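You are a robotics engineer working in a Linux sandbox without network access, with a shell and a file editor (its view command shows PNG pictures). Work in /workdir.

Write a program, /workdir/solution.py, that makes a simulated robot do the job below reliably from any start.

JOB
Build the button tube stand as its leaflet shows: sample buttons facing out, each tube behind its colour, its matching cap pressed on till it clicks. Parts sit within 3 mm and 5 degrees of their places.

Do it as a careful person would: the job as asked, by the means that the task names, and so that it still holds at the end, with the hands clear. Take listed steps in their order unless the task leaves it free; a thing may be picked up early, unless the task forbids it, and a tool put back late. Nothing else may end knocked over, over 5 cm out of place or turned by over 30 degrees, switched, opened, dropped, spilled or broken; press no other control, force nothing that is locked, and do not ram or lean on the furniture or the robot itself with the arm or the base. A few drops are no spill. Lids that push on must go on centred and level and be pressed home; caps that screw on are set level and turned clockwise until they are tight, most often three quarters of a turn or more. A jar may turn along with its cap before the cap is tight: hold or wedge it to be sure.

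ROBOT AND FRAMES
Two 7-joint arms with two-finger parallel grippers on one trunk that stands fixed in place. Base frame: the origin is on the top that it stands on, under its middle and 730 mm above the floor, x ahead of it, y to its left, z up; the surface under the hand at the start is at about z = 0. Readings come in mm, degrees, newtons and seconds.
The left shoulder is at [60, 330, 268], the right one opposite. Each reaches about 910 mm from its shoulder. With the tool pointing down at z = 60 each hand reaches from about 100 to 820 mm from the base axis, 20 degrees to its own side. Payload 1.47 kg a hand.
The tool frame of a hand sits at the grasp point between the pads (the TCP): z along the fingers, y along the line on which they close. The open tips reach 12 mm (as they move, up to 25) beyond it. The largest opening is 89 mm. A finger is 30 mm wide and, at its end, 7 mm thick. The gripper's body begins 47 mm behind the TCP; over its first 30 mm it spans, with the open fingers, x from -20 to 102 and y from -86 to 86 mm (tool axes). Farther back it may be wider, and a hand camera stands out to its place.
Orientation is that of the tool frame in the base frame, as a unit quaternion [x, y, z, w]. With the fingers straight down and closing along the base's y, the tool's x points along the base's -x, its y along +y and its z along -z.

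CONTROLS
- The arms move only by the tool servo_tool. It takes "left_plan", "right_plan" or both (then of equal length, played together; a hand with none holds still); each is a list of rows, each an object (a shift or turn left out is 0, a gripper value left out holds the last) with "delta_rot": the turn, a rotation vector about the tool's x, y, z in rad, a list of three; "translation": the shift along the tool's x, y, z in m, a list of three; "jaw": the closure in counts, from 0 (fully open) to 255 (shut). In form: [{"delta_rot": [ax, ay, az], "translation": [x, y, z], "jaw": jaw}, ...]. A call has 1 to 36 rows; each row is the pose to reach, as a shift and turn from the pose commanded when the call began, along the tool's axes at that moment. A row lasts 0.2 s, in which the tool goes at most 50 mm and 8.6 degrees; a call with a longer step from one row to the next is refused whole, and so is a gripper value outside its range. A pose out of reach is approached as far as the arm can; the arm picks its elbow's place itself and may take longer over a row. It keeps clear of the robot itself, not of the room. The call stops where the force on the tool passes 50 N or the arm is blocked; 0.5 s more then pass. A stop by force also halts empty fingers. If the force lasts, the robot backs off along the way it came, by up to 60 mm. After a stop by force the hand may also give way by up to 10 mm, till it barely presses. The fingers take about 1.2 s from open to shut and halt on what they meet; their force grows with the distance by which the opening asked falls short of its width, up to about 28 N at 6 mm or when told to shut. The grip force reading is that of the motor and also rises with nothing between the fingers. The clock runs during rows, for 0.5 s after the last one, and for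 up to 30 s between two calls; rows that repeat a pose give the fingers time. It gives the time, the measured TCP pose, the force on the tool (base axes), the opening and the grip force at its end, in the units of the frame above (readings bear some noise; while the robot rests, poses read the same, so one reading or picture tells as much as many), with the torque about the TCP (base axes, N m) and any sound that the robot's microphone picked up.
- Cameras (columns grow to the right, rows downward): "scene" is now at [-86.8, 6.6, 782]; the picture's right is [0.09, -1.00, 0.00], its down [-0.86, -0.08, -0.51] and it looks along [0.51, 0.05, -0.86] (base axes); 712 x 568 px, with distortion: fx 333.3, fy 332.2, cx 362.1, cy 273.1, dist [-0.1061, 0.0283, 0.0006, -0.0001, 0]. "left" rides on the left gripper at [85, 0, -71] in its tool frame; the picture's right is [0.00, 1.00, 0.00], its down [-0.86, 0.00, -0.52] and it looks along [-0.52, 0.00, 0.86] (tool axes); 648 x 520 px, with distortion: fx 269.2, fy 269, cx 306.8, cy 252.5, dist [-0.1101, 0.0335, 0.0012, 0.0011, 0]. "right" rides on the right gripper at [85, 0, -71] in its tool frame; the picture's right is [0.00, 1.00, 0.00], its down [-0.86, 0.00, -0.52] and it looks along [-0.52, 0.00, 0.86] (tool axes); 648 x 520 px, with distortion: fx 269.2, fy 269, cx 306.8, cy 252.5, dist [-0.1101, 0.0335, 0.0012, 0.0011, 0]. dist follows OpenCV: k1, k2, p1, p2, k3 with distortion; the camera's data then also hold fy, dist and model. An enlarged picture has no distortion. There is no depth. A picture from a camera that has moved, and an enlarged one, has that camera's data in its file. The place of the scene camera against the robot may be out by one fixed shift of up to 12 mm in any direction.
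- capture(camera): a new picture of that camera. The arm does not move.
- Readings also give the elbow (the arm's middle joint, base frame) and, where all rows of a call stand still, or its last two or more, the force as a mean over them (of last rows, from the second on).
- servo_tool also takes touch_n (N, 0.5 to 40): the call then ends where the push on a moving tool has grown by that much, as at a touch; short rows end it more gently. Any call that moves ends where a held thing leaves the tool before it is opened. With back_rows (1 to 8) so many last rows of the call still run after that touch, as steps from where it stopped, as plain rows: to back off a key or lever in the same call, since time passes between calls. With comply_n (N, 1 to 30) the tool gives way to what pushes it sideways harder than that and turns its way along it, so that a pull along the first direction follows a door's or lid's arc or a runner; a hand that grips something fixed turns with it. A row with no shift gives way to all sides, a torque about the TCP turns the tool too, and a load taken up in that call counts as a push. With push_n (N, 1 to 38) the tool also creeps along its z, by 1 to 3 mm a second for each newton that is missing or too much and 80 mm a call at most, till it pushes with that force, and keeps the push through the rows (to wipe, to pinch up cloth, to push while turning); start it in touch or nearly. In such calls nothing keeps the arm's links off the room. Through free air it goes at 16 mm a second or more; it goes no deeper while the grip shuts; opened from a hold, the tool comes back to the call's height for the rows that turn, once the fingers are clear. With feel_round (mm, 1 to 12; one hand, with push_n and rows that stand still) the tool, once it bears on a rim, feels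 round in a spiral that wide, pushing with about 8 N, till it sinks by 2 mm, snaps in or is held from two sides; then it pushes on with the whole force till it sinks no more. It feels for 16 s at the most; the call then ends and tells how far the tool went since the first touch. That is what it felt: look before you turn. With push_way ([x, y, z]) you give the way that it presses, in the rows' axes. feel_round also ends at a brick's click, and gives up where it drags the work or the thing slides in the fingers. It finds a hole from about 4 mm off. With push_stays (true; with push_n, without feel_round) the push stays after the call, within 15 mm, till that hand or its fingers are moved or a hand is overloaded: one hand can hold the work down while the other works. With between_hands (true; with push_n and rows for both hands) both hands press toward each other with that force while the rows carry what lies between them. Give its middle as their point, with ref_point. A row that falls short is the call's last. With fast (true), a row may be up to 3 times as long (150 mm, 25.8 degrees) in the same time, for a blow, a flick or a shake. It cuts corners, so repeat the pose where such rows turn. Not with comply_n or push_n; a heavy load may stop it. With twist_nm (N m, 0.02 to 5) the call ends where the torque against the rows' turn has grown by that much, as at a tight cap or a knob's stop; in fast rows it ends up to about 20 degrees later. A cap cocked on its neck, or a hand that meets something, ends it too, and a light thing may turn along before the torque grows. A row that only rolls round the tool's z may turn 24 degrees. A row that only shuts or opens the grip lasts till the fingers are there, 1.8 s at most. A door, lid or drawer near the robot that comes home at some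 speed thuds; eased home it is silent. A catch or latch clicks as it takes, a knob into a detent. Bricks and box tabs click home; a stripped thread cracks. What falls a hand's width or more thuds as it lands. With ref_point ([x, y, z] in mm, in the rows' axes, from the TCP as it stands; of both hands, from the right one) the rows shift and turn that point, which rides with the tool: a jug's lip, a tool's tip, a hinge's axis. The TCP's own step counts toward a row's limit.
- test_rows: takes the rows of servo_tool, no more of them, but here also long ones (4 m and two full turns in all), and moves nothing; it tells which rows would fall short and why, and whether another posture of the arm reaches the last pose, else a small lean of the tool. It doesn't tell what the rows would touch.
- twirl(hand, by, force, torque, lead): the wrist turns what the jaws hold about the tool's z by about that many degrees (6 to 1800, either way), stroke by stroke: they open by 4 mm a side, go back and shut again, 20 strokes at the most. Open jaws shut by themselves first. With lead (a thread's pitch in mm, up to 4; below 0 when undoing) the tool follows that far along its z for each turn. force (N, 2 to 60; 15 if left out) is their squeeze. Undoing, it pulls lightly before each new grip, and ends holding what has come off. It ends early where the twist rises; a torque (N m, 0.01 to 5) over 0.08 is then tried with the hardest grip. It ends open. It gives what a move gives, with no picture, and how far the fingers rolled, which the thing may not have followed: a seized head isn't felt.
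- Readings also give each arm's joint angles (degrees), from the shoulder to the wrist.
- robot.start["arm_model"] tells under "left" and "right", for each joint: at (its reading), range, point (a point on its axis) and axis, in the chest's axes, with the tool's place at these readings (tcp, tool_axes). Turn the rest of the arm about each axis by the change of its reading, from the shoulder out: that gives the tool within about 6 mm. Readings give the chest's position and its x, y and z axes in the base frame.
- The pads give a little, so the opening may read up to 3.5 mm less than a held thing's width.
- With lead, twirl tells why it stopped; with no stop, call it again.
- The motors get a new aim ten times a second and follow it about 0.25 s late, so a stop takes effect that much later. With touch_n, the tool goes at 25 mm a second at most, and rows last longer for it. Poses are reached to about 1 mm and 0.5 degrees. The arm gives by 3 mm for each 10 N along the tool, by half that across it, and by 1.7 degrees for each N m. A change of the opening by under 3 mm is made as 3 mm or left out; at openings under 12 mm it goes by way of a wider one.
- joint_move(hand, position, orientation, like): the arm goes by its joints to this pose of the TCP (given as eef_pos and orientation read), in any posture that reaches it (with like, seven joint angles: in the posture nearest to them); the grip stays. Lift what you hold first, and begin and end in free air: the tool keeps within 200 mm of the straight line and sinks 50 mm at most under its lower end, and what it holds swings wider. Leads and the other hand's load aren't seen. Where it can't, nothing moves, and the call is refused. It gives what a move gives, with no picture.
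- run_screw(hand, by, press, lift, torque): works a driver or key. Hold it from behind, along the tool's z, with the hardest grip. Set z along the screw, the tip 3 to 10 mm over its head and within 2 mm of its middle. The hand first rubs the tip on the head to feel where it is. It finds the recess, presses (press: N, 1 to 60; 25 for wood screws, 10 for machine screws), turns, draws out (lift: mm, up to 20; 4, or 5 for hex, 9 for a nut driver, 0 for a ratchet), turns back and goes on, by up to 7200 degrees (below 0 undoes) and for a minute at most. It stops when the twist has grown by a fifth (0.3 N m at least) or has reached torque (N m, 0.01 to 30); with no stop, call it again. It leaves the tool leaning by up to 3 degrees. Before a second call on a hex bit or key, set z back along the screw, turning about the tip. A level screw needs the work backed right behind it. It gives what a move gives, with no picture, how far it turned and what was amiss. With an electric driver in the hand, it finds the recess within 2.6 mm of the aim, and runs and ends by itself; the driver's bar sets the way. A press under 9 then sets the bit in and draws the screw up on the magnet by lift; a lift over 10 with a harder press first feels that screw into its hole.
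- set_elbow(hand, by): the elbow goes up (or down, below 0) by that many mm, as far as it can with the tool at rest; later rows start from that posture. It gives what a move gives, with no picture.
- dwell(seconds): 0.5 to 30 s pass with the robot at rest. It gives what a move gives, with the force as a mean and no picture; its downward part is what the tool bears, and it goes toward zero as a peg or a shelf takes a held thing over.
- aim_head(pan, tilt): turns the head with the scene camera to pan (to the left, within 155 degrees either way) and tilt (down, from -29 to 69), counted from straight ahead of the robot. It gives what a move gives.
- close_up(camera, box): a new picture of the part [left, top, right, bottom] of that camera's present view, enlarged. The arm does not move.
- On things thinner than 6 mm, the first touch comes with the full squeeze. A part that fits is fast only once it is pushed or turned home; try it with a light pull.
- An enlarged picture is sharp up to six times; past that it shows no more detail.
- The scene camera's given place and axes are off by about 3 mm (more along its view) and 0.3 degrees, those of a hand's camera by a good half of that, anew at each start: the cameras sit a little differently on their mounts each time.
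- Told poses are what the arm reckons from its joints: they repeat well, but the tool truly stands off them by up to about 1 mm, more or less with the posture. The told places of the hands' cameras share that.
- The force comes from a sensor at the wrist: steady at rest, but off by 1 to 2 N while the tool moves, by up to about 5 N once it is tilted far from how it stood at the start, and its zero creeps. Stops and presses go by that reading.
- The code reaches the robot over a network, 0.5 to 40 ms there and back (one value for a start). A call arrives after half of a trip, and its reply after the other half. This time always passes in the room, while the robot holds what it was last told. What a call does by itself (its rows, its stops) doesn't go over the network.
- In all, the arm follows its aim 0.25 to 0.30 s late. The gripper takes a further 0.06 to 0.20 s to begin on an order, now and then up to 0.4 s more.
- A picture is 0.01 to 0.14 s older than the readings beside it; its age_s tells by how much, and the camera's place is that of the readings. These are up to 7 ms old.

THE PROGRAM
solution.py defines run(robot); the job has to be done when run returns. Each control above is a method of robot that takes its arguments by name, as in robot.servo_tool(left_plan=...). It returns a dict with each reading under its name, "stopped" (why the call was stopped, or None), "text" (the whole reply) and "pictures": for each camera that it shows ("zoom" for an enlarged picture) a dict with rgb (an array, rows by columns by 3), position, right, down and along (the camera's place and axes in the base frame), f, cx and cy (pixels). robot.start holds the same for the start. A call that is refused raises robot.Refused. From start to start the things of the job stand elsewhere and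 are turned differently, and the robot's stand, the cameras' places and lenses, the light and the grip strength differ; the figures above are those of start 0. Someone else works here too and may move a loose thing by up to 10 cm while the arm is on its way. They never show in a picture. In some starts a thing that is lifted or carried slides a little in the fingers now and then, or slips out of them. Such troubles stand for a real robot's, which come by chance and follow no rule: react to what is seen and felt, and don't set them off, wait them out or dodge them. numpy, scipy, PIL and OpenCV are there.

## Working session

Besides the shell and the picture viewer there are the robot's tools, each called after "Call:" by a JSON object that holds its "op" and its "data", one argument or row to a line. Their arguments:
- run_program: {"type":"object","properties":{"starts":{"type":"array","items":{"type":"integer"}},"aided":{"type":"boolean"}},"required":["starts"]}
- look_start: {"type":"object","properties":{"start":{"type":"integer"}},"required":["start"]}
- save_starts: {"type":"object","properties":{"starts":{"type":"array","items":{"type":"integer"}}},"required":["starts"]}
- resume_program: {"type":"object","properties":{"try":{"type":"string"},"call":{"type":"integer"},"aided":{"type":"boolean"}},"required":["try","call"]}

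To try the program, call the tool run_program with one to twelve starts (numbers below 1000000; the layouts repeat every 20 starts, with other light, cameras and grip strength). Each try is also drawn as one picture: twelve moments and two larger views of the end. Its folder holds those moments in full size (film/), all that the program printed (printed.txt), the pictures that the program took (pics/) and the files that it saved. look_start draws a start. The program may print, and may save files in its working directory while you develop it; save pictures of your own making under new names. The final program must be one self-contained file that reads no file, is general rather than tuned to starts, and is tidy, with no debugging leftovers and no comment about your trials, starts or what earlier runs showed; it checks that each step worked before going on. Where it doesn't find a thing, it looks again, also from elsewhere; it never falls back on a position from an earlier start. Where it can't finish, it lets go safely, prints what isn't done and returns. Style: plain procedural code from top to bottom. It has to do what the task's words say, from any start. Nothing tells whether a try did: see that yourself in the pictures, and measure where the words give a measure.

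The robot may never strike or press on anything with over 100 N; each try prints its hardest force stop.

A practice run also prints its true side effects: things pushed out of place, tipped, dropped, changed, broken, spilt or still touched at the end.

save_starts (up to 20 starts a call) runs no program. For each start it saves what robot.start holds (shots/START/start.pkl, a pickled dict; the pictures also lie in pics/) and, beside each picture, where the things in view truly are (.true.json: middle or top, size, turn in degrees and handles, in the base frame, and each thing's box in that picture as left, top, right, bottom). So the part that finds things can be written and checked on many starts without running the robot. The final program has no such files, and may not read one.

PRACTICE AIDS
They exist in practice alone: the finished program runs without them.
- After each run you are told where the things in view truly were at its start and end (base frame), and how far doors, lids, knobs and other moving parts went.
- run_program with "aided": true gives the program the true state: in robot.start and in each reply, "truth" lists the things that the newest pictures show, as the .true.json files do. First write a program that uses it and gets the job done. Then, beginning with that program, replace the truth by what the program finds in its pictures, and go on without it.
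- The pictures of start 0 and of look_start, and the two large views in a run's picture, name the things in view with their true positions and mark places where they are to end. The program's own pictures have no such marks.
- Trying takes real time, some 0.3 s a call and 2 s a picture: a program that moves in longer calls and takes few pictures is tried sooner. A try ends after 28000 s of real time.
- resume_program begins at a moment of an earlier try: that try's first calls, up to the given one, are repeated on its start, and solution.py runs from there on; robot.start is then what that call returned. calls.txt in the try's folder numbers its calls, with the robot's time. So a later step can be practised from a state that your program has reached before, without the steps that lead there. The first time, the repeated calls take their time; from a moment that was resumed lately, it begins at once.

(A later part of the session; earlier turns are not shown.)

View /workdir/v.png

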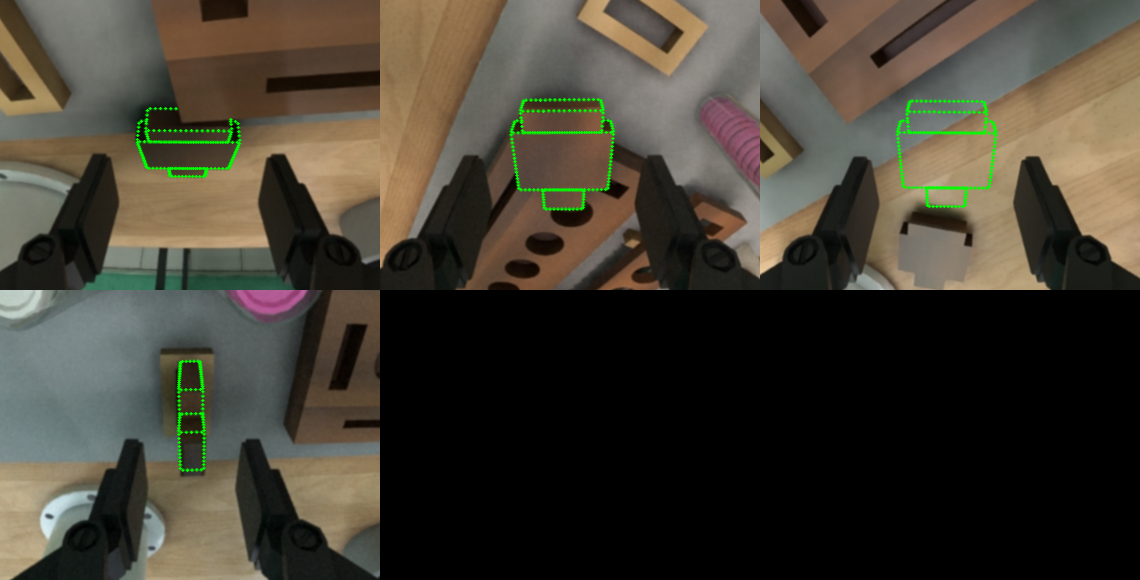

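```bash
cd /workdir && ls src dev && wc -l src/* && cp -r src dev/src_1405 && cat src/p0_head.py src/p1_geom.py src/p2_view.py
```

```text
dev:
a1.py
ba1.py
baseline_solution.py
blk.sh
cal0.pkl
colstat.py
crop.py
drop.py
e1.py
e2.py
e3.py
e4.py
e5.py
e6.py
e7.py
f.sh
h.py
kin.py
lg.py
lg.sh
mkstate.py
mock.py
mont.py
res.py
s1.py
s2.py
s3.py
s4.py
s5.py
show.sh
src_0400
src_0520
src_0600
src_0700
src_1025
src_1200
state.py
t1.py
t10.py
t11.py
t12.py
t13.py
t14.py
t15.py
t16.py
t17.py
t18.py
t19.py
t2.py
t20.py
t21.py
t22.py
t23.py
t24.py
t3.py
t30.py
t31.py
t32.py
t33.py
t34.py
t35.py
t36.py
t37.py
t38.py
t39.py
t4.py
t40.py
t41.py
t42.py
t43.py
t44.py
t45.py
t46.py
t47.py
t48.py
t5.py
t50.py
t51.py
t52.py
t53.py
t54.py
t55.py
t6.py
t7.py
t8.py
t9.py
vis.py
wrap.py
xA.py
xB.py
xD.py
xE.py
xP.py
xR.py
xS.py
xlib.py

src:
p0_head.py
p1_geom.py
p2_view.py
p3_find.py
p4_move.py
p5_look.py
p6_pick.py
p7_place.py
p8_run.py
   64 src/p0_head.py
  185 src/p1_geom.py
  205 src/p2_view.py
  157 src/p3_find.py
  175 src/p4_move.py
  149 src/p5_look.py
  359 src/p6_pick.py
  131 src/p7_place.py
   68 src/p8_run.py
 1493 total
"""Builds the button tube stand as its leaflet shows.

Every part is found by matching a solid model of it to the camera pictures, taken
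with a grip that is clear of its neighbours, measured again in the hand beside its
place, set in by touch and checked. Lengths are in mm, angles in degrees; a pose is
a 4 x 4 matrix in the base frame.
"""
from functools import lru_cache
from itertools import product
from types import SimpleNamespace

import cv2
import numpy as np
from scipy.ndimage import gaussian_filter1d
from scipy.optimize import linear_sum_assignment
from scipy.spatial.transform import Rotation

# The kit. A part's x points to the back of the stand, its y to the left, its z up.
COLOURS = ("blue", "purple", "pink", "orange", "black", "white", "teal")  # in the leaflet's order
HUES = {"blue": 218, "purple": 266, "pink": 326, "orange": 32, "teal": 165, "white": 65, "brown": 20}
COMMON = ("brown", "orange", "white", "black", "teal")  # colours that the room round the mat may have too
MAT = 9.0  # height of the mat
ROW = np.arange(-120.0, 121.0, 40.0)  # y of the wells, the holes and the sample buttons
ROUND, LONG = ("tube", "cap"), ("base", "plate", "strip")
SIZES = {"base": (100, 344, 24), "end": (52, 12, 71), "plate": (52, 344, 10),
         "strip": (6, 280, 44), "tube": (28, 28, 90), "cap": (33, 33, 20)}
RESTS = {"end": ((60, 32, 12), [0]), "plate": ((70, 10, 12), [-100, 100]),  # the blocks that hold a part at first:
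         "strip": ((28, 30, 12), [-100, 100])}  # their size and their y

# How a part may rest, first as it is laid out: the axis and the angle of its turn, the height of its middle.
STANCES = {"base": [("x", 0, 21)], "end": [("x", 0, 44.5), ("x", 90, 15), ("y", 90, 35)],
           "plate": [("x", 0, 26), ("x", 0, 14), ("y", 90, 35)], "strip": [("x", 0, 31), ("y", 90, 13), ("y", 90, 25)],
           "tube": [("x", 0, 54), ("x", 90, 23)], "cap": [("x", 0, 19), ("x", 180, 20), ("x", 90, 25.5)]}
FOUND = {"base": 0.4, "end": 0.4, "plate": 0.4, "strip": 0.35, "tube": 0.3, "cap": 0.35}  # least merit in a search
SEEN = {"base": 0.5, "end": 0.6, "plate": 0.5, "strip": 0.5, "tube": 0.42, "cap": 0.5}  # least support from close by
HOME = {"end": 2.5, "plate": 2.5, "strip": 2.5, "tube": 3, "cap": 4.3}  # felt this near its seat, a part is down

# How each part is handled: the grasp point on it, the headings of the hand over it, its width and
# the opening round it, how deep it goes into its seat, and from where the hand looks at that seat.
HANDLING = {
    "end": SimpleNamespace(point=(0, 0, 31), headings=(0, 180), width=12, opening=40, depth=13, aside=(-42, 0)),
    "plate": SimpleNamespace(point=(0, 0, 13), headings=(90, 270), width=52, opening=68, depth=19, aside=(70, 0)),
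    "strip": SimpleNamespace(point=(-2.15, 0, 25), headings=(90, 270), width=10.3, opening=30, depth=14,
                             aside=(-22, 0)),
    "tube": SimpleNamespace(point=(0, 0, 46), headings=range(0, 360, 15), width=28, opening=42, depth=64,
                            aside=(0, 42)),
    "cap": SimpleNamespace(point=(0, 0, 16.5), headings=range(0, 360, 15), width=33, opening=44, depth=12,
                           aside=(0, 42)),
}

# The robot.
SIDE = {"left": 1, "right": -1}
OTHER = {"left": "right", "right": "left"}
WRIST = (0, 0, -246.7)  # in the tool frame
CAMERA_PLACE = np.array([85.0, 0.0, -71.0])  # in the tool frame
CAMERA_AXES = np.array([[0, 1, 0], [-0.8559, 0, -0.5171], [-0.5171, 0, 0.8559]])
WORK_AREA = np.array([[0, -720], [600, 720]])  # two corners
ACROSS = (390, 130, -130, -390)  # where the hands look from to see the whole kit, to the left of its middle
TRAVEL = 155.0  # an empty hand this high passes over the whole kit
OPEN_X, OPEN_Z = 290, 205  # this far out and this high, an arm has room to swing
FREE_AIR = (345, 0, 260)  # a place high over the table, in reach of both hands
HOVER = 35.0  # the last look at a part is from this far behind its grip
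POOR_GRIP = -12  # a grip of less merit than this isn't tried


# ---------------------------------------------------------------- geometry

def spin(axis, degrees):
    return Rotation.from_rotvec(np.multiply.outer(degrees, np.eye(3)["xyz".index(axis)]), degrees=True).as_matrix()


def pose_at(position=(0, 0, 0), rotation=np.eye(3)):
    pose = np.eye(4)
    pose[:3, :3], pose[:3, 3] = rotation, position
    return pose


def shifted(pose, shift):
    return pose_at(pose[:3, 3] + shift, pose[:3, :3])


def at_height(pose, height):
    return shifted(pose, (0, 0, height - pose[2, 3]))


def gap(first, second):
    """The distance and the angle between two poses."""
    turn = Rotation.from_matrix(first[:3, :3].T @ second[:3, :3])
    return np.linalg.norm(first[:3, 3] - second[:3, 3]), np.degrees(turn.magnitude())


def level_axes(poses):
    """Upright axes whose y lies under the pose's y."""
    return spin("z", np.degrees(np.arctan2(-poses[..., 0, 1], poses[..., 1, 1])))


def carry_points(pose, points):
    return np.asarray(points, float) @ pose[:3, :3].T + pose[:3, 3]


def unit(vectors):
    return vectors / (np.linalg.norm(vectors, axis=-1, keepdims=True) + 1e-9)


def lean(pose, up=1):
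    """The angle by which a pose's z is off the vertical (up=-1: off straight down)."""
    return np.degrees(np.arccos(np.clip(up * pose[2, 2], -1, 1)))


def oblong(x, y, at=(0, 0)):
    return np.array([[1, 1], [-1, 1], [-1, -1], [1, -1]]) * [x / 2, y / 2] + at


def circle(diameter, corners, at=(0, 0)):
    angles = np.arange(corners) * 2 * np.pi / corners
    return np.c_[np.cos(angles), np.sin(angles)] * diameter / 2 + at


def spread_over(length, step):
    count = max(1, round(length / step))
    return (np.arange(count) + 0.5) * length / count


def prism(outline, low, high, step, frame=np.eye(4), hole=False):
    """A convex solid as its faces (normal, offset) and points on its edges.

    An edge point holds its place, its direction, the normals of its two faces and
    the way out of the solid. A hole has only its upper rim, with one face.
    """
    corners = np.c_[outline, np.zeros(len(outline))]
    runs = np.roll(corners, -1, 0) - corners
    up = np.array([0.0, 0.0, 1.0])
    sides = np.cross(unit(runs), up)
    edges = []
    for corner, run, side, before in zip(corners, runs, sides, np.roll(sides, 1, 0)):
        way = unit(run)
        for along in spread_over(np.linalg.norm(run), step):
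            point = corner + along * way
            if hole:
                edges.append([point + high * up, way, up, 0 * up, -side])
            else:
                edges.append([point + high * up, way, up, side, side + up])
                edges.append([point + low * up, way, -up, side, side - up])
        if not hole:
            edges += [[corner + (low + z) * up, up, before, side, before + side]
                      for z in spread_over(high - low, step)]
    edges = np.array(edges) @ frame[:3, :3].T
    edges[:, 0] += frame[:3, 3]
    normals = np.vstack([sides, up, -up]) @ frame[:3, :3].T
    offsets = np.r_[(sides * corners).sum(1), high, -low] + normals @ frame[:3, 3]
    return edges, None if hole else (normals, offsets)


def joined(pieces):
    return SimpleNamespace(edges=np.vstack([edges for edges, _ in pieces]),
                           solids=[solid for _, solid in pieces if solid])


@lru_cache(None)
def model(kind, fine=True):
    """The solid model of a part about its middle; the coarse one serves for searching."""
    x, y, z = SIZES[kind]
    step = (8 if kind in LONG else 2.5) * (1 if fine else 3)
    corners = 24 if fine else 8 if kind in LONG else 12
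    beneath = pose_at(rotation=spin("y", 180))

    def solid(outline, low, high, frame=np.eye(4)):
        return prism(outline, low, high, step, frame)

    def rim(outline, height, frame=np.eye(4)):
        return prism(outline, 0, height, step, frame, hole=True)

    if kind == "base":
        holes = [circle(29.6, corners, (12, at)) for at in ROW] + [oblong(6.7, 280.9, (-34, 0))]
        holes += [oblong(40.6, 12.6, (12, at)) for at in (-153, 153)]
        return joined([solid(oblong(x, y), -12, 12)] + [rim(hole, 12) for hole in holes])
    if kind == "plate":
        holes = [circle(29.6, corners, (0, at)) for at in ROW]
        holes += [oblong(24.6, 12.6, (0, at)) for at in (-153, 153)]
        rims = [rim(hole, 5, face) for hole in holes for face in (np.eye(4), beneath)]
        return joined([solid(oblong(x, y), -5, 5)] + rims)
    if kind == "end":
        return joined([solid(oblong(x, y), -23, 17), solid(oblong(40, y), -35.5, -23),
                       solid(oblong(24, y), 17, 33.5)])
    if kind == "strip":
        front = pose_at((0, 0, 5), spin("y", -90))
        buttons = [circle(20, corners, (0, at)) for at in ROW]
        return joined([solid(oblong(x, y), -22, 22)]
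                      + [solid(button, 3, 7, front) if fine else rim(button, 5, front) for button in buttons])
    if kind == "tube":
        glass = solid(circle(28, corners), -44, 45)[0], None
        details = [glass, rim(circle(15.6, corners), 43.2), rim(circle(18.2, corners), 44.2)]
        return joined([solid(circle(22.6, corners), -41, 44)] + details * fine)
    details = [solid(circle(21.4, corners), 7, 11), rim(circle(31, corners), 7), rim(circle(29, corners), 9.4, beneath)]
    return joined([solid(circle(33, corners), -9.4, 5.5)] + details * fine)


@lru_cache(None)
def outside(size, is_round=False):
    """Points all over a block or an upright cylinder."""
    x, y, z = (np.linspace(-length / 2, length / 2, int(length / 12) + 2) for length in size)
    ground = circle(size[0], 16) if is_round else list(product(x, y))
    return np.array([(*place, height) for place in ground for height in z])


def body(kind):
    return outside(SIZES[kind], kind in ROUND)


def lowest_point(kind, pose):
    return carry_points(pose, model(kind).edges[:, 0])[:, 2].min()


def tip_reach(opening):
    return np.interp(opening, [0, 26, 47, 68, 89], [24, 24, 22.8, 18.8, 11.7])


def hand_blocks(opening):
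    """Blocks (x, y and z ranges in the tool frame) that hold the hand's side at +y."""
    pad, tip = opening / 2, tip_reach(opening)
    return [((-15, 15), (pad, pad + 7), (tip - 18, tip)),
            ((-15, 15), (pad, pad + 14), (tip - 41, tip - 7)),
            ((-18, 18), (pad, pad + 17), (tip - 53, tip - 39)),
            ((-18, 18), (pad / 2, pad + 36), (-47, tip - 53)),
            ((-22, 22), (0, 86), (-77, -46)),
            ((0, 104), (0, 25), (-77, -46)),
            ((-45, 45), (0, 86), (-260, -77))]


def block_model(blocks, step):
    return joined([prism(oblong(np.ptp(x), np.ptp(y), (np.mean(x), side * np.mean(y))), *z, step)
                   for x, y, z in blocks for side in (1, -1)])


def moved_solids(shape, pose, grow=0.0):
    return [(normals @ pose[:3, :3].T, offsets + grow + normals @ pose[:3, :3].T @ pose[:3, 3])
            for normals, offsets in shape.solids]


def hidden(eye, points, solids):
    """Which points lie in or behind one of the solids, as seen from the eye."""
    result = np.zeros(len(points), bool)
    for normals, offsets in solids:
        speed = (points - eye) @ normals.T
        when = (offsets - normals @ eye) / np.where(speed == 0, 1e-9, speed)
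        enter = np.where(speed < 0, when, 0).max(1)
        result |= enter < np.where(speed < 0, 1, np.minimum(when, 1)).min(1)
    return result


# ---------------------------------------------------------------- pictures

def view_of(picture, tool=None, mount=CAMERA_PLACE, opening=0):
    """A picture with its camera; a hand's camera is placed from the tool's position."""
    u, _, v = np.linalg.svd(np.array([picture[key] for key in ("right", "down", "along")], float))
    view = SimpleNamespace(
        axes=u @ v, eye=np.array(picture["position"], float), tool=None, hand=[], looks={},
        focal=np.array([picture["f"], picture.get("fy", picture["f"])]),
        centre=np.array([picture["cx"], picture["cy"]]), lens=np.array(picture.get("dist", [0.0] * 5), float),
        rgb=cv2.GaussianBlur(np.asarray(picture["rgb"], np.float32), (0, 0), 0.8))
    rows, columns = view.rgb.shape[:2]
    grid = np.dstack(np.meshgrid(np.arange(1.5, columns, 4), np.arange(1.5, rows, 4)))
    view.rays = rays(view, grid.reshape(-1, 2))
    view.grid = grid.shape[:2]
    if tool is not None:
        view.tool = pose_at(tool[:3, 3], view.axes.T @ CAMERA_AXES)
        view.eye = carry_points(view.tool, mount)
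        blocks = hand_blocks(opening)[:4] + [((-22, 38), (0, 86), (-77, -46))]
        view.hand = moved_solids(block_model(blocks, 50), view.tool, 1.0)
    view.open = ~covered(view, view.hand)
    view.grey, view.on_mat = mat_colour(view)
    return view


def mat_colour(view):
    """The grey of the mat as it is lit round each pixel, and how much mat lies round it."""
    small = cv2.resize(view.rgb, view.grid[::-1], interpolation=cv2.INTER_AREA) + 1
    places = on_level(view, view.rays, MAT)[:, :2]
    mat = ((places > WORK_AREA[0]) & (places < WORK_AREA[1])).all(1).reshape(view.grid)
    mat &= cv2.resize(view.open.astype(np.uint8), view.grid[::-1]) > 0
    pale = mat & (np.ptp(small, axis=2) < 0.2 * small.max(2)) & (small.max(2) > 45)
    grey = np.median(small[pale], axis=0) if pale.sum() > 100 else np.full(3, 130.0)
    ratio = small / grey
    mat &= (np.ptp(ratio, axis=2) < 0.08 * ratio.max(2)) & (np.abs(np.log(ratio.mean(2))) < 0.35)
    sums = cv2.GaussianBlur(np.dstack([small * mat[..., None], mat]).astype(np.float32), (0, 0), 9)
    sums = cv2.resize(sums, view.rgb.shape[1::-1])
    return (sums[..., :3] + 0.02 * grey) / (sums[..., 3:] + 0.02), sums[..., 3]


def on_level(view, sights, heights):
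    """Where lines of sight come down to those heights."""
    return view.eye + sights * ((heights - view.eye[2]) / np.minimum(sights[:, 2], -0.01))[:, None]


def project(view, points):
    seen = (points - view.eye) @ view.axes.T
    flat = seen[..., :2] / np.maximum(seen[..., 2:], 1)
    if view.lens.any():
        k1, k2, p1, p2, k3 = view.lens
        square = np.minimum((flat * flat).sum(-1, keepdims=True), 9)
        sideways = 2 * (flat @ [p2, p1])[..., None]
        flat = flat * (1 + square * (k1 + square * (k2 + square * k3)) + sideways) + square * [p2, p1]
    return flat * view.focal + view.centre


def rays(view, pixels):
    lens = np.array([[view.focal[0], 0, view.centre[0]], [0, view.focal[1], view.centre[1]], [0, 0, 1]])
    flat = cv2.undistortPointsIter(pixels[:, None].astype(float), lens, view.lens, None, None, (1, 12, 0))[:, 0]
    return unit(np.c_[flat, np.ones(len(flat))] @ view.axes)


def covered(view, solids):
    """The pixels that show one of the solids."""
    mask = hidden(view.eye, view.eye + 2000 * view.rays, solids).reshape(view.grid)
    return cv2.resize(mask.astype(np.float32), view.rgb.shape[1::-1]) > 0.3


def pixels_of(view, points):
    """Row and column of each point, and whether the picture shows that place."""
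    column, row = np.moveaxis(np.rint(project(view, points)), -1, 0)
    rows, columns = view.open.shape
    at = np.clip(row, 0, rows - 1).astype(int), np.clip(column, 0, columns - 1).astype(int)
    return at, (row == at[0]) & (column == at[1]) & view.open[at]


def ramp(value, zero, one):
    return np.clip((value - zero) / (one - zero), 0, 1)


def likeness(view, colour):
    """How much each pixel looks like that colour (0 to 1), judged against the grey mat."""
    if colour not in view.looks:
        hue, strength, light = cv2.split(cv2.cvtColor((view.rgb / view.grey).astype(np.float32), cv2.COLOR_RGB2HSV))
        off = np.abs((hue - HUES.get(colour, 0) + 180) % 360 - 180)
        if colour == "white":
            ivory = ramp(off, 55, 35) * ramp(strength, 0.025, 0.06) * ramp(light, 0.55, 0.8)
            like = np.maximum(0.8 * ivory, ramp(light, 1.1, 1.4)) * ramp(strength, 0.22, 0.14)
        elif colour == "black":
            like = ramp(light, 0.9, 0.55) * ramp(strength * light, 0.2, 0.12)
        elif colour == "brown":
            like = ramp(off, 22, 12) * ramp(strength, 0.15, 0.28) * ramp(light, 1.7, 1.2)
        elif colour == "orange":
            like = ramp(off, 16, 8) * ramp(strength, 0.3, 0.58) * ramp(light, 0.45, 0.8)
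        else:
            like = ramp(off, 30, 18) * ramp(strength, 0.1, 0.28) * ramp(light, 0.15, 0.3)
        view.looks[colour] = like
    return view.looks[colour]


# ---------------------------------------------------------------- matching models to pictures

def outline_score(shape, poses, view, like, reach):
    """For each pose: is the part's colour just inside its outline, and another just outside? (like < 0: unknown)"""
    point, way, first, second, out = np.moveaxis(shape.edges, 1, 0)
    eyes = np.einsum("nji,nj->ni", poses[:, :3, :3], view.eye - poses[:, :3, 3])
    pose, edge = np.nonzero((eyes @ first.T > (first * point).sum(1)) != (eyes @ second.T > (second * point).sum(1)))
    across = unit(np.cross(way[edge], point[edge] - eyes[pose]))
    across *= reach * np.sign(np.einsum("ni,ni->n", across, out[edge]))[:, None]
    turns = poses[pose, :3, :3]
    places = np.einsum("nij,nj->ni", turns, point[edge]) + poses[pose, :3, 3]
    across = np.einsum("nij,nj->ni", turns, across)
    (inner, inner_seen), (outer, outer_seen) = pixels_of(view, places - across), pixels_of(view, places + across)
    inside, outside = view.rgb[inner], view.rgb[outer]
    contrast = ramp(np.abs(inside - outside).sum(1) / (inside + outside + 10).sum(1), 0.02, 0.14)
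    seen = inner_seen & outer_seen & (like[inner] >= 0)
    merit = like[inner] * (0.2 + 0.8 * contrast) * (1 - 0.3 * np.maximum(like[outer], 0))
    return np.array([np.bincount(pose, merit * seen, len(poses)), np.bincount(pose, 0.4 + 0.6 * seen, len(poses))])


def jostled(poses, slack, dice, axes=None):
    """The poses, shifted along and turned about some of the axes (else their level ones) by about slack."""
    axes = level_axes(poses) if axes is None else axes
    noise = dice.normal(size=(len(poses), 6)) * slack * (dice.random((len(poses), 6)) < 0.6)
    shifts, turns = (axes @ noise[:, :3, None])[..., 0], (axes @ noise[:, 3:, None])[..., 0]
    result = poses.copy()
    result[:, :3, 3] += shifts
    result[:, :3, :3] = Rotation.from_rotvec(turns, degrees=True).as_matrix() @ poses[:, :3, :3]
    return result


def scores_of(kind, poses, views, likes, reach=1.5):
    total, count = np.hstack([sum(outline_score(model(kind, False), batch, *both, reach) for both in zip(views, likes))
                              for batch in np.split(poses, range(500, len(poses), 500))])
    return total / count


def best_match(kind, guesses, views, likes, slack, axes=None):
    """Breeds the guessed poses toward the one that fits the pictures best: (pose, score)."""
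    dice = np.random.default_rng(0)
    poses = guesses
    for reach, scale in ((4, 1), (4, 1), (3, 1), (3, 0.7), (3, 0.5), (2.5, 0.3), (2, 0.2), (1.5, 0.1), (1.5, 0)):
        scores = scores_of(kind, poses, views, likes, reach)
        poses = poses[np.argsort(-scores)[:max(8, int(50 * scale))]]
        young = jostled(np.repeat(poses, 400 // len(poses), 0), np.multiply(slack, scale), dice, axes)
        poses = np.concatenate([poses, young])
    return poses[0], scores.max()


def edge_offsets(shape, pose, view, others, reach):
    """Visible edge points, the way across each, how far off the picture's edge lies, its clearness and blur."""
    point, way, first, second, _ = np.moveaxis(shape.edges @ pose[:3, :3].T, 1, 0)
    point = point + pose[:3, 3]
    sight = unit(view.eye - point)
    faces = [(normal * sight).sum(1) > 0 for normal in (first, second)]
    keep = np.where((first * second).sum(1) > 0.8, faces[0] != faces[1], faces[0] | faces[1])
    keep &= ~hidden(view.eye, point, moved_solids(shape, pose, -0.2) + others)
    point, across = point[keep], unit(np.cross(way, sight))[keep]
    pixel = np.linalg.norm(point - view.eye, axis=1) / view.focal[0]
    steps = np.linspace(-1, 1, 31)
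    span = np.maximum(reach, 3 * pixel)
    track = project(view, point[:, None] + (span[:, None] * steps)[..., None] * across[:, None]).astype(np.float32)
    keep = ((track > 1) & (track < np.subtract(view.rgb.shape[1::-1], 2))).all((1, 2))
    if not keep.any():
        return point[keep], across[keep], span[keep], span[keep], span[keep]
    point, across, pixel, span, track = point[keep], across[keep], pixel[keep], span[keep], track[keep]
    colours = cv2.remap(view.rgb, track, None, cv2.INTER_CUBIC)
    slope = np.linalg.norm(gaussian_filter1d(colours, 1.2, axis=1, order=1, mode="nearest"), axis=2)
    slope *= (15 * pixel / span / (colours.mean((1, 2)) + 15))[:, None]
    peaks = (slope[:, 1:-1] > slope[:, :-2]) & (slope[:, 1:-1] >= slope[:, 2:])
    merit = peaks * np.sqrt(slope[:, 1:-1]) * np.exp(-1.5 * steps[1:-1] ** 2)
    best, index = merit.argmax(1) + 1, np.arange(len(point))
    before, top, after = (slope[index, best + k] for k in (-1, 0, 1))
    offset = span * (steps[best] + np.clip((before - after) / np.minimum(before - 2 * top + after, -1e-9), -1, 1) / 30)
    return point, across, offset, peaks.any(1) * ramp(top, 0.015, 0.08), 0.3 + pixel


def edges_in(shape, pose, views, others, reach):
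    found = [edge_offsets(shape, pose, view, others + view.hand, reach) for view in views]
    return [np.concatenate(column) for column in zip(*found)]


def support(shape, pose, views, others, normal=(0, 0, 0)):
    """The share of a model's edges that the pictures bear out; with a normal, of those that place it in that plane."""
    _, across, offset, clear, blur = edges_in(shape, pose, views, others, 1.5)
    weight = 1.1 - (across @ normal) ** 2
    return (weight * clear * np.exp(-(offset / blur / 0.7) ** 2)).sum() / (weight.sum() + 3)


def fit(shape, pose, views, others, slack, axes=np.eye(3), prior=None, reaches=(2.5, 1.8, 1.2, 0.8, 0.8)):
    """Moves a model onto the edges in the pictures, held to the prior by slack."""
    prior = pose if prior is None else prior
    both = np.kron(np.eye(2), axes)
    pull = both @ np.diag((np.maximum(slack, 1e-3) * np.repeat([1, np.pi / 180], 3)) ** -2.0) @ both.T
    for reach in reaches:
        point, across, offset, clear, blur = edges_in(shape, pose, views, others, reach)
        slopes = np.c_[across, np.cross(point - pose[:3, 3], across)]
        back = np.r_[prior[:3, 3] - pose[:3, 3], Rotation.from_matrix(prior[:3, :3] @ pose[:3, :3].T).as_rotvec()]
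        change = np.zeros(6)
        for tolerance in (reach, reach / 2, reach / 4, reach / 4):
            trust = slopes.T * clear / blur ** 2 / (1 + ((offset - slopes @ change) / tolerance) ** 2) / 4
            change = np.linalg.solve(trust @ slopes + pull, trust @ offset + pull @ back)
        pose = pose_at(pose[:3, 3] + change[:3], Rotation.from_rotvec(change[3:]).as_matrix() @ pose[:3, :3])
    return pose
```

```bash
cd /workdir && cat src/p3_find.py src/p4_move.py src/p5_look.py
```

```text
# ---------------------------------------------------------------- finding parts in pictures

def solids_of(parts, but=None, grow=0.0):
    return [solid for part in parts if part is not but and part.pose is not None
            for solid in moved_solids(model(part.kind, False), part.pose, grow)]


def evidence(part, parts, view):
    """The part's colour in a picture: doubtful off the mat and on large parts, unknown on parts of that colour."""
    alike = [other for other in parts if other.colour == part.colour]
    large = [other for other in parts if other.kind in LONG]
    like = likeness(view, part.colour) * view.open * (1 - 0.4 * covered(view, solids_of(large, part, 1)))
    if part.colour in COMMON:
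        like = like * (0.4 + 0.6 * ramp(view.on_mat, 0.05, 0.2))
    return np.where(covered(view, solids_of(alike, part, 3)), -1, like)


def guesses_in(view, like, rotation, heights, dice):
    """Poses on the patches of colour in a picture, turned along the patches' borders."""
    patches = cv2.morphologyEx((like > 0.3).astype(np.uint8), cv2.MORPH_OPEN, np.ones((2, 2)))
    if not patches.any():
        return np.zeros((0, 4, 4))
    places = on_level(view, rays(view, dice.choice(np.argwhere(patches)[:, ::-1], len(heights))), heights)
    borders = np.vstack(cv2.findContours(patches, cv2.RETR_LIST, cv2.CHAIN_APPROX_NONE)[0])[:, 0]
    first = dice.integers(len(borders), size=len(heights))
    second = (first + dice.integers(10, 80, len(heights))) % len(borders)
    chords = on_level(view, rays(view, borders[second]), heights) - on_level(view, rays(view, borders[first]), heights)
    poses = np.tile(np.eye(4), (len(heights), 1, 1))
    poses[:, :3, :3] = spin("z", np.degrees(np.arctan2(chords[:, 0], -chords[:, 1]))) @ rotation
    poses[:, :3, 3] = places
    return poses[((places[:, :2] > WORK_AREA[0]) & (places[:, :2] < WORK_AREA[1])).all(1)]


def flat_slack(part, pose, shift, turn):
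    """Slack for a part that only slides and turns on what it rests on."""
    return np.array([shift, shift, 0, 0, 0, 0 if part.kind in ROUND and abs(pose[2, 2]) > 0.95 else turn])


def best_fit(part, parts, views, starts, slack):
    """Fits the part from each start: the pose best borne out (in doubt, near the first start) and its support."""
    shape, others = model(part.kind), solids_of(parts, part)
    poses = [fit(shape, start, views, others, slack) for start in starts]
    return max(((pose, support(shape, pose, views, others)) for pose in poses),
               key=lambda entry: entry[1] - 0.015 * gap(entry[0], starts[0])[0])


def match_in(part, views, likes, areas, stance, loose):
    """The best match of a part in one stance on these areas of the pictures; if loose, also higher and tilted."""
    axis, angle, height = stance
    dice = np.random.default_rng(0)
    count = 3000 if part.stray or part.colour in COMMON else 600
    heights = height + loose * (86 * dice.random(count) ** 2 - 6)
    guesses = np.concatenate([guesses_in(*both, spin(axis, angle), heights, dice) for both in zip(views, areas)])
    guesses = guesses[guesses[:, 0, 3] < part.farthest]
    tilts = np.array([0, 0, 0, 4, 20, 0] if part.kind in LONG else [0, 0, 0, 20, 20, 0]) * loose
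    slack = np.add([4, 35, 4 * loose, 0, 0, 1.5] if part.kind in LONG else [4, 4, 4 * loose, 0, 0, 15], tilts / 2)
    return best_match(part.kind, jostled(guesses, tilts, dice), views, likes, slack)[0] if len(guesses) else None


def judged(job, part, views, likes, match, loose, odds):
    """Fits a match to the edges in the pictures: the pose and its merit."""
    if match is None:
        return None, 0
    start = right_way_round(part, match, views) if part.kind == "strip" else match
    pose, share = best_fit(part, job.parts, views, [start], np.full(6, 3) if loose else flat_slack(part, match, 3, 2))
    if pose[0, 3] > part.farthest or lowest_point(part.kind, pose) < -3:
        return None, 0
    if part.kind == "strip":
        odds *= 1 + 0.07 * samples_on(pose, views)[1].sum()
    return pose, odds * np.sqrt(share * scores_of(part.kind, np.array([pose, start]), views, likes).max())


def right_way_up(job, end, views, likes, pose):
    """An end piece looks much the same when turned in its own plane: tries all those turns, for a pose and merit."""
    middle = pose_at((0, 0, -3))
    starts = [pose @ middle @ pose_at(rotation=spin("y", turn)) @ np.linalg.inv(middle) for turn in range(0, 360, 30)]
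    matches = [pose] + [best_match("end", start[None], views, likes, [2, 2, 2, 5, 5, 3])[0] for start in starts]
    return max((judged(job, end, views, likes, match, True, 1) for match in matches), key=lambda entry: entry[1])


def search(job, part, views, seeds=()):
    """The pose that fits the pictures best, and its merit; a stray part may also lie, lean or rest on other things."""
    likes = [evidence(part, job.parts, view) for view in views]
    found = []
    for stance, loose in product(STANCES[part.kind][:None if part.stray else 1], {False, part.stray}):
        match = match_in(part, views, likes, likes, stance, loose)
        found.append(judged(job, part, views, likes, match, loose, 0.95 if loose else 1))
    with_base = [evidence(part, job.parts[1:], view) for view in views] if part.stray else likes
    if part.stray and part.kind == "end":
        areas = [like * (other < 0) for like, other in zip(with_base, likes)]
        for axis, angle, height in STANCES["end"]:
            match = match_in(part, views, with_base, areas, (axis, angle, height + SIZES["base"][2]), False)
            found.append(judged(job, part, views, with_base, match, True, 1))
    for seed in seeds:
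        half_hidden = part.kind == "tube" and gap(seed, seat_of(job, part))[0] < 15
        found.append(judged(job, part, views, with_base, seed, True, 1.6 if half_hidden else 1.2))
    pose, merit = max(found, key=lambda entry: entry[1])
    if part.stray and part.kind == "end" and pose is not None:
        return right_way_up(job, part, views, with_base, pose)
    return pose, merit


def track(part, parts, views, shift=2.0):
    """The pose of a part near where it is thought to be, or None if it is not seen there."""
    likes = [likeness(view, part.colour) for view in views]
    turn = 0.4 if part.kind in LONG else 3
    match, score = best_match(part.kind, part.pose[None], views, likes, flat_slack(part, part.pose, shift, turn))
    starts = [part.pose, match]
    if part.kind not in LONG:
        starts += [shifted(part.pose, (x, y, 0)) for x, y in circle(5, 4)]
    pose, share = best_fit(part, parts, views, starts, flat_slack(part, match, 3, 2) + 0.5 * part.stray)
    return pose if score > 0.08 and share > SEEN[part.kind] else None


def samples_on(pose, views):
    """The colour of each sample button of a strip at that pose, and how well each matches."""
    spots = carry_points(pose, [[(-6, at + y, 5 + z) for y, z in circle(12, 8)] for at in ROW])
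    table = np.zeros((len(ROW), len(COLOURS)))
    weight = 0.1
    for view in views:
        at, seen = pixels_of(view, spots)
        facing = ramp(unit(pose[:3, 3] - view.eye) @ pose[:3, 0], 0, 0.4)
        table += facing * np.transpose([(likeness(view, colour)[at] * seen).mean(1) for colour in COLOURS])
        weight += facing * seen.mean()
    places, colours = linear_sum_assignment(-table)
    return [COLOURS[index] for index in colours], table[places, colours] / max(weight, 1)


def right_way_round(strip, pose, views):
    """Turns and slides a pose of the strip so that it has the sample buttons where they are seen.

    A strip that shows no buttons lies on them, and a fall doesn't swap its ends.
    """
    def merit(candidate):
        as_before = strip.pose is not None and candidate[:3, 1] @ strip.pose[:3, 1] > 0
        return (samples_on(candidate, views)[1].sum() + 2 * (candidate[2, 0] > 0.5) + as_before
                + 3 * min(candidate[2, 2], 0) - gap(candidate, pose)[0] / 100)

    turns = [np.eye(3)] + [spin(axis, 180) for axis in "xyz"]
    return max((pose @ pose_at((0, along, 0), turn) for turn in turns for along in range(-20, 21, 2)), key=merit)


def camera_mount(picture, tool, opening):
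    """The place of a hand's camera in the tool frame, from the finger tips in its picture."""
    view = view_of(picture, tool, CAMERA_PLACE, opening)
    view.hand = []
    tips = block_model(hand_blocks(opening)[:1], 1.5)
    point, _, first, second, _ = np.moveaxis(tips.edges, 1, 0)
    facing = [(normal * (CAMERA_PLACE - point)).sum(1) > 0 for normal in (first, second)]
    tips.edges = tips.edges[(facing[0] != facing[1]) & (point[:, 2] > -4)]
    axes = view.tool[:3, :3]
    fits = [fit(tips, shifted(view.tool, axes @ shift), [view], [], [3, 3, 3, 0, 0, 0], axes, view.tool,
                (4, 3, 2, 1.2, 0.8, 0.8)) for shift in product((0, -4, 4), repeat=3)]
    seen = max(fits, key=lambda pose: support(tips, pose, [view], []))
    return CAMERA_PLACE - (seen - view.tool)[:3, 3] @ axes + (0.7, 0, -1.3)  # the tips' edges are rounded off


# ---------------------------------------------------------------- moving the hands

def command(job, control, **arguments):
    reply = getattr(job.robot, control)(**arguments)
    if "left_eef_pos" in reply:
        job.now = reply
        job.heard += str(reply.get("heard", ""))
    return reply


def tool_of(job, hand):
    return pose_at(job.now[hand + "_eef_pos"], Rotation.from_quat(job.now[hand + "_orientation"]).as_matrix())


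def width_of(job, hand):
    return job.now[hand + "_gripper_width"]


def jaw_counts(opening):
    return round(np.interp(opening, [0, 26, 46.7, 68.1, 88.8], [255, 180, 120, 60, 0]))


def downward(heading):
    """Fingers down; the camera is on the right at heading 90, ahead at 180 and on the left at 270."""
    return spin("z", heading) @ np.diag([-1.0, 1.0, -1.0])


def heading_of(tool):
    return np.degrees(np.arctan2(-tool[0, 1], tool[1, 1])) % 360


def play(job, hand, rows, goal, **options):
    """Plays rows that end at the goal and keeps track of the commanded pose.

    A small miss is mostly the arm's scatter; a large one means that the commanded pose is elsewhere.
    """
    command(job, "servo_tool", **{hand + "_plan": rows}, **options)
    miss = np.linalg.inv(goal) @ tool_of(job, hand)
    shift, turn = miss[:3, 3], Rotation.from_matrix(miss[:3, :3]).as_rotvec(degrees=True)
    shift = shift * (0.25 + 0.75 * ramp(np.linalg.norm(shift), 0.8, 1.6))
    turn = turn * (0.25 + 0.75 * ramp(np.linalg.norm(turn), 0.4, 0.8))
    job.aims[hand] = goal @ pose_at(shift, Rotation.from_rotvec(turn, degrees=True).as_matrix())


def way_between(start, goal, step, turn_step):
    """Poses in even steps from the start to the goal."""
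    way = np.linalg.inv(start) @ goal
    shift, turn = way[:3, 3], Rotation.from_matrix(way[:3, :3]).as_rotvec(degrees=True)
    count = min(36, int(max(np.linalg.norm(shift) / step, np.linalg.norm(turn) / turn_step)) + 1)
    return [start @ pose_at(shift * share, Rotation.from_rotvec(turn * share, degrees=True).as_matrix())
            for share in np.arange(1, count + 1) / count]


def rows_to(start, poses):
    return [{"translation": list(way[:3, 3] / 1000), "delta_rot": list(Rotation.from_matrix(way[:3, :3]).as_rotvec())}
            for way in np.linalg.inv(start) @ poses]


def move(job, hand, goal, step=40, opening=None, **options):
    """Moves in a straight line; True if the hand got there."""
    rows = rows_to(job.aims[hand], way_between(job.aims[hand], goal, step, 8))
    if opening is not None:
        rows += [{**rows[-1]}] * max(0, int(abs(opening - width_of(job, hand)) / 14) - len(rows))
        rows[0]["jaw"] = jaw_counts(opening)
    play(job, hand, rows, goal, **options)
    return gap(goal, tool_of(job, hand))[0] < (3 if job.now["stopped"] else 8)


def settle(job, hand, goal, **options):
    """Moves as exactly as the arm can; True if the hand got there."""
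    for _ in range(3):
        if not move(job, hand, goal, **options):
            return False
        distance, angle = gap(goal, tool_of(job, hand))
        if distance < 1 and angle < 0.5:
            break
    return True


def move_between_hands(job, start, goal):
    """Both hands press on a part and take it from one pose to the other; True if they still press on it."""
    poses = way_between(start, goal, 12, 3) @ np.linalg.inv(start)
    poses = np.concatenate([[np.eye(4)] * 4, poses])
    plans = {hand + "_plan": rows_to(tool_of(job, hand), poses @ tool_of(job, hand)) for hand in SIDE}
    command(job, "servo_tool", between_hands=True, push_n=10, **plans)
    job.aims = {hand: tool_of(job, hand) for hand in SIDE}
    return not job.now["stopped"] and np.linalg.norm(job.now["left_wrist_force"]) > 5


def set_jaws(job, hand, opening):
    command(job, "servo_tool", **{hand + "_plan": [{"jaw": jaw_counts(opening)}]})


def easy_posture(hand, tool):
    """Joint angles near those that reach the pose with the elbow up."""
    side = SIDE[hand]
    x, y, z = carry_points(tool, WRIST) - (60, side * 330, 268.2)
    swivel, out = -side * np.degrees(np.arctan2(y, x)), np.hypot(x, y) - 76
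    upper, lower, span = np.hypot(52.5, 293), np.hypot(77.5, 342.5), np.hypot(out, z)
    lift = np.arctan2(out, z) - np.arccos(np.clip((upper ** 2 + span ** 2 - lower ** 2) / (2 * upper * span), -1, 1))
    bend = np.arccos(np.clip((span ** 2 - upper ** 2 - lower ** 2) / (2 * upper * lower), -1, 1))
    shoulder, forearm = np.degrees([lift - np.arctan2(52.5, 293), lift + bend + np.arctan2(77.5, 342.5)])
    roll = (swivel + side * heading_of(tool)) % 360 - 180
    return [float(angle) for angle in (swivel, shoulder, 0, forearm - shoulder, 0, 180 - forearm, roll)]


def swing(job, hand, goal, whole=True):
    """Goes by the joints through free air, in two halves if need be, into an easy posture; True if it got there."""
    job.parked.discard(hand)
    try:
        command(job, "joint_move", hand=hand, position=list(goal[:3, 3]), like=easy_posture(hand, goal),
                orientation=list(Rotation.from_matrix(goal[:3, :3]).as_quat()))
    except job.robot.Refused:
        way = way_between(job.aims[hand], goal, 10, 2)
        return whole and swing(job, hand, way[len(way) // 2], False) and swing(job, hand, goal, False)
    job.aims[hand] = tool_of(job, hand) if job.now["stopped"] else goal
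    return not job.now["stopped"]


def rise(job, hand, height):
    if job.aims[hand][2, 3] < height - 5:
        move(job, hand, at_height(job.aims[hand], height), 25)


def in_the_open(tool):
    """The nearest pose from which the arm can swing."""
    nearest = min(tool[0, 3], carry_points(tool, WRIST)[0])
    return shifted(tool, np.maximum(0, (OPEN_X - nearest, 0, OPEN_Z - tool[2, 3])))


def swing_over(job, hand, goal):
    """Takes an empty hand up into the open and swings it to the goal; True if it got there."""
    if in_the_open(job.aims[hand])[0, 3] > job.aims[hand][0, 3]:
        rise(job, hand, TRAVEL)
    if gap(job.aims[hand], in_the_open(job.aims[hand]))[0] > 5:
        move(job, hand, in_the_open(job.aims[hand]), 25)
    return swing(job, hand, in_the_open(goal))


def park(job, hand):
    """Takes a hand out to its own side, well below the wall shelf; True if it is there."""
    aside = pose_at((300, SIDE[hand] * 450, 270), downward(180 - SIDE[hand] * 90))
    if hand not in job.parked and swing_over(job, hand, aside):
        job.parked.add(hand)
    return hand in job.parked


def travel(job, hand, goal, opening=None):
    """Takes an empty hand over the kit and down to the goal; True if it got there."""
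    far = hand in job.parked or gap(job.aims[hand], goal)[1] > 100
    if not park(job, OTHER[hand]) or far and not swing_over(job, hand, goal):
        return False
    rise(job, hand, TRAVEL)
    arrived = move(job, hand, at_height(goal, max(goal[2, 3], TRAVEL)), opening=opening)
    return arrived and (goal[2, 3] >= TRAVEL or move(job, hand, goal, touch_n=6))


def strain(hand, pose):
    """How far a place lies beyond the ring that a hand reaches with ease, or too near the other hand."""
    span = np.hypot(pose[0, 3] - 60, pose[1, 3] - SIDE[hand] * 330)
    return max(215 - span, span - 640, 3 * (-SIDE[hand] * pose[1, 3] - 270))


def overreach(hand, tool):
    """By how much the arm would have to fold up or stretch too far for a pose, or run into the other shoulder."""
    points = carry_points(tool, [WRIST, (0, 0, 0), CAMERA_PLACE])
    x, y, z = points[0] - (60, SIDE[hand] * 330, 268)
    span = np.hypot(np.hypot(x, y) - 76, z)
    room = np.linalg.norm(points[:, :2] - (50, -SIDE[hand] * 300), axis=1) - (170, 170, 125)
    return max(0, 142 - span, span - 640, 160 - np.hypot(x, y), -room.min())


def hand_for(pose):
    return min(SIDE, key=lambda hand: strain(hand, pose))


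# ---------------------------------------------------------------- looking round

def look(job, hand):
    picture = command(job, "capture", camera=hand)["pictures"][hand]
    return view_of(picture, tool_of(job, hand), job.mounts[hand], width_of(job, hand))


def look_down(job, place, height, heading=180, hand=None):
    """A picture from a hand over that place."""
    tool = pose_at((np.clip(place[0], 230, 500), place[1], height), downward(heading))
    hand = hand or hand_for(tool)
    travel(job, hand, tool, 88)
    return look(job, hand)


def overview(job, place, half_sizes):
    """The scene camera's enlarged picture of the room round a place."""
    for hand in SIDE:
        park(job, hand)
    corners = project(job.scene, place + np.array(list(product((-1, 1), repeat=3))) * half_sizes)
    size = np.array(job.scene.rgb.shape[1::-1])
    box = np.r_[np.clip(corners.min(0), 0, size - 60), np.clip(corners.max(0), 60, size)]
    view = view_of(command(job, "close_up", camera="scene", box=list(box))["pictures"]["zoom"])
    view.eye += job.scene_shift
    return view


def look_over(job, middle):
    """Pictures of the whole kit from above, and last one from the head."""
    views = [look_down(job, middle + (0, y, 0), 260) for y in ACROSS]
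    return views + [overview(job, (*middle[:2], 40), (180, max(ACROSS) + 100, 50))]


def look_round(job, place):
    """Pictures of a place from its four sides."""
    hand = hand_for(pose_at(place))
    views = [look_down(job, place + downward(heading) @ (35, 0, 0), 220, heading, hand)
             for heading in (90, 180, 270)[::SIDE[hand]]]
    return views + [overview(job, (*place[:2], 40), (150, 200, 50))]


def middle_of(job):
    return job.base.pose[:3, 3] + (100, 0, 0)


def leaflet(job):
    """The room that the leaflet may take up, leaning back behind the kit."""
    return joined([prism(oblong(10, 460, (5, 0)), 0, 310, 12, pose_at(job.back, spin("y", 30)))])


def find_base(job):
    """Finds the base with the scene camera, turning the head if need be."""
    for pan in (None, 0, 35, -35):
        if pan is not None:
            command(job, "aim_head", pan=pan, tilt=58)
        job.scene = view_of(command(job, "capture", camera="scene")["pictures"]["scene"])
        pose, merit = search(job, job.base, [job.scene])
        if merit > FOUND["base"]:
            job.base.pose = pose
            return True
    return False


def align_cameras(job, views):
    """Measures the base with the hands' cameras and sets the scene camera's place by it."""
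    *from_hands, scene = views
    in_scene = job.base.pose = search(job, job.base, [scene])[0]
    job.base.pose = None if in_scene is None else track(job.base, [], from_hands, 8)
    if job.base.pose is None:
        return False
    in_scene = pose_at(in_scene[:3, 3], job.base.pose[:3, :3])
    in_scene = fit(model("base"), in_scene, [scene], [], [10, 10, 10, 0, 0, 0])
    job.scene_shift = (job.base.pose - in_scene)[:3, 3]
    scene.eye += job.scene_shift
    return True


def relocate(job, part, seeds=()):
    """Looks for a part round its last place, then all over the table, and again where it shows; True if found."""
    part.stray = not part.seated
    place = None if part.pose is None else part.pose[:3, 3]
    for attempt in range(5):
        views = look_over(job, middle_of(job) - (20 * attempt, 0, 0)) if place is None else look_round(job, place)
        for view in views:
            view.open &= ~covered(view, leaflet(job).solids)
        pose, merit = search(job, part, views, seeds)
        if merit > FOUND[part.kind] and place is not None and np.linalg.norm((pose[:3, 3] - place)[:2]) < 70:
            set_pose(job, part, pose)
            return True
        place = pose[:3, 3] if merit > FOUND[part.kind] * (0.6 if place is None else 1) else None
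    print("I can't find the", part.name)
    return False


def set_pose(job, part, pose):
    """Notes a part's pose; the parts of the stand move as one."""
    if not part.seated:
        part.pose = pose
        return
    change = pose @ np.linalg.inv(part.pose)
    for other in job.parts:
        if other.seated:
            other.pose = change @ other.pose


def read_samples(job):
    """Gives each tube and cap the place behind the sample button of its colour."""
    strip = job.strip
    views = [overview(job, strip.pose[:3, 3], (60, 160, 30))]
    for _ in range(2):
        colours, matches = samples_on(strip.pose, views)
        if np.sort(matches)[1] > 0.25:
            for part in job.parts:
                if part.kind in ROUND:
                    part.seat[1, 3] = ROW[colours.index(part.colour)]
            return True
        views += [look_down(job, carry_points(strip.pose, (x, 0, 0)) - (85, 0, 0), 200) for x in (-90, 90)]
        strip.pose = right_way_round(strip, strip.pose, views)
    print("I can't tell the sample buttons apart")
    return False


def survey(job):
    """Finds all parts and works out their seats."""
    for hand in SIDE:
        park(job, hand)
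    for _ in range(2):
        views = find_base(job) and look_over(job, middle_of(job))
        if views and align_cameras(job, views):
            break
    else:
        print("I can't find the base")
        return False
    for part in sorted(job.parts[1:], key=lambda part: part.kind in ("end", "tube")):
        pose, merit = search(job, part, views)
        if merit > FOUND[part.kind]:
            part.pose = pose
        elif not relocate(job, part):
            return False
        part.home = part.pose
    first, second = job.ends
    if (first.pose - second.pose)[:3, 3] @ job.base.pose[:3, 1] < 0:
        first.seat, second.seat = second.seat, first.seat
    job.back = np.array([job.strip.pose[0, 3] + 50, middle_of(job)[1], 0])
    for part in (job.base, *job.ends, job.plate):
        part.farthest = job.back[0] - 28  # the bare table in front of the leaflet looks like these parts
    return read_samples(job)
```

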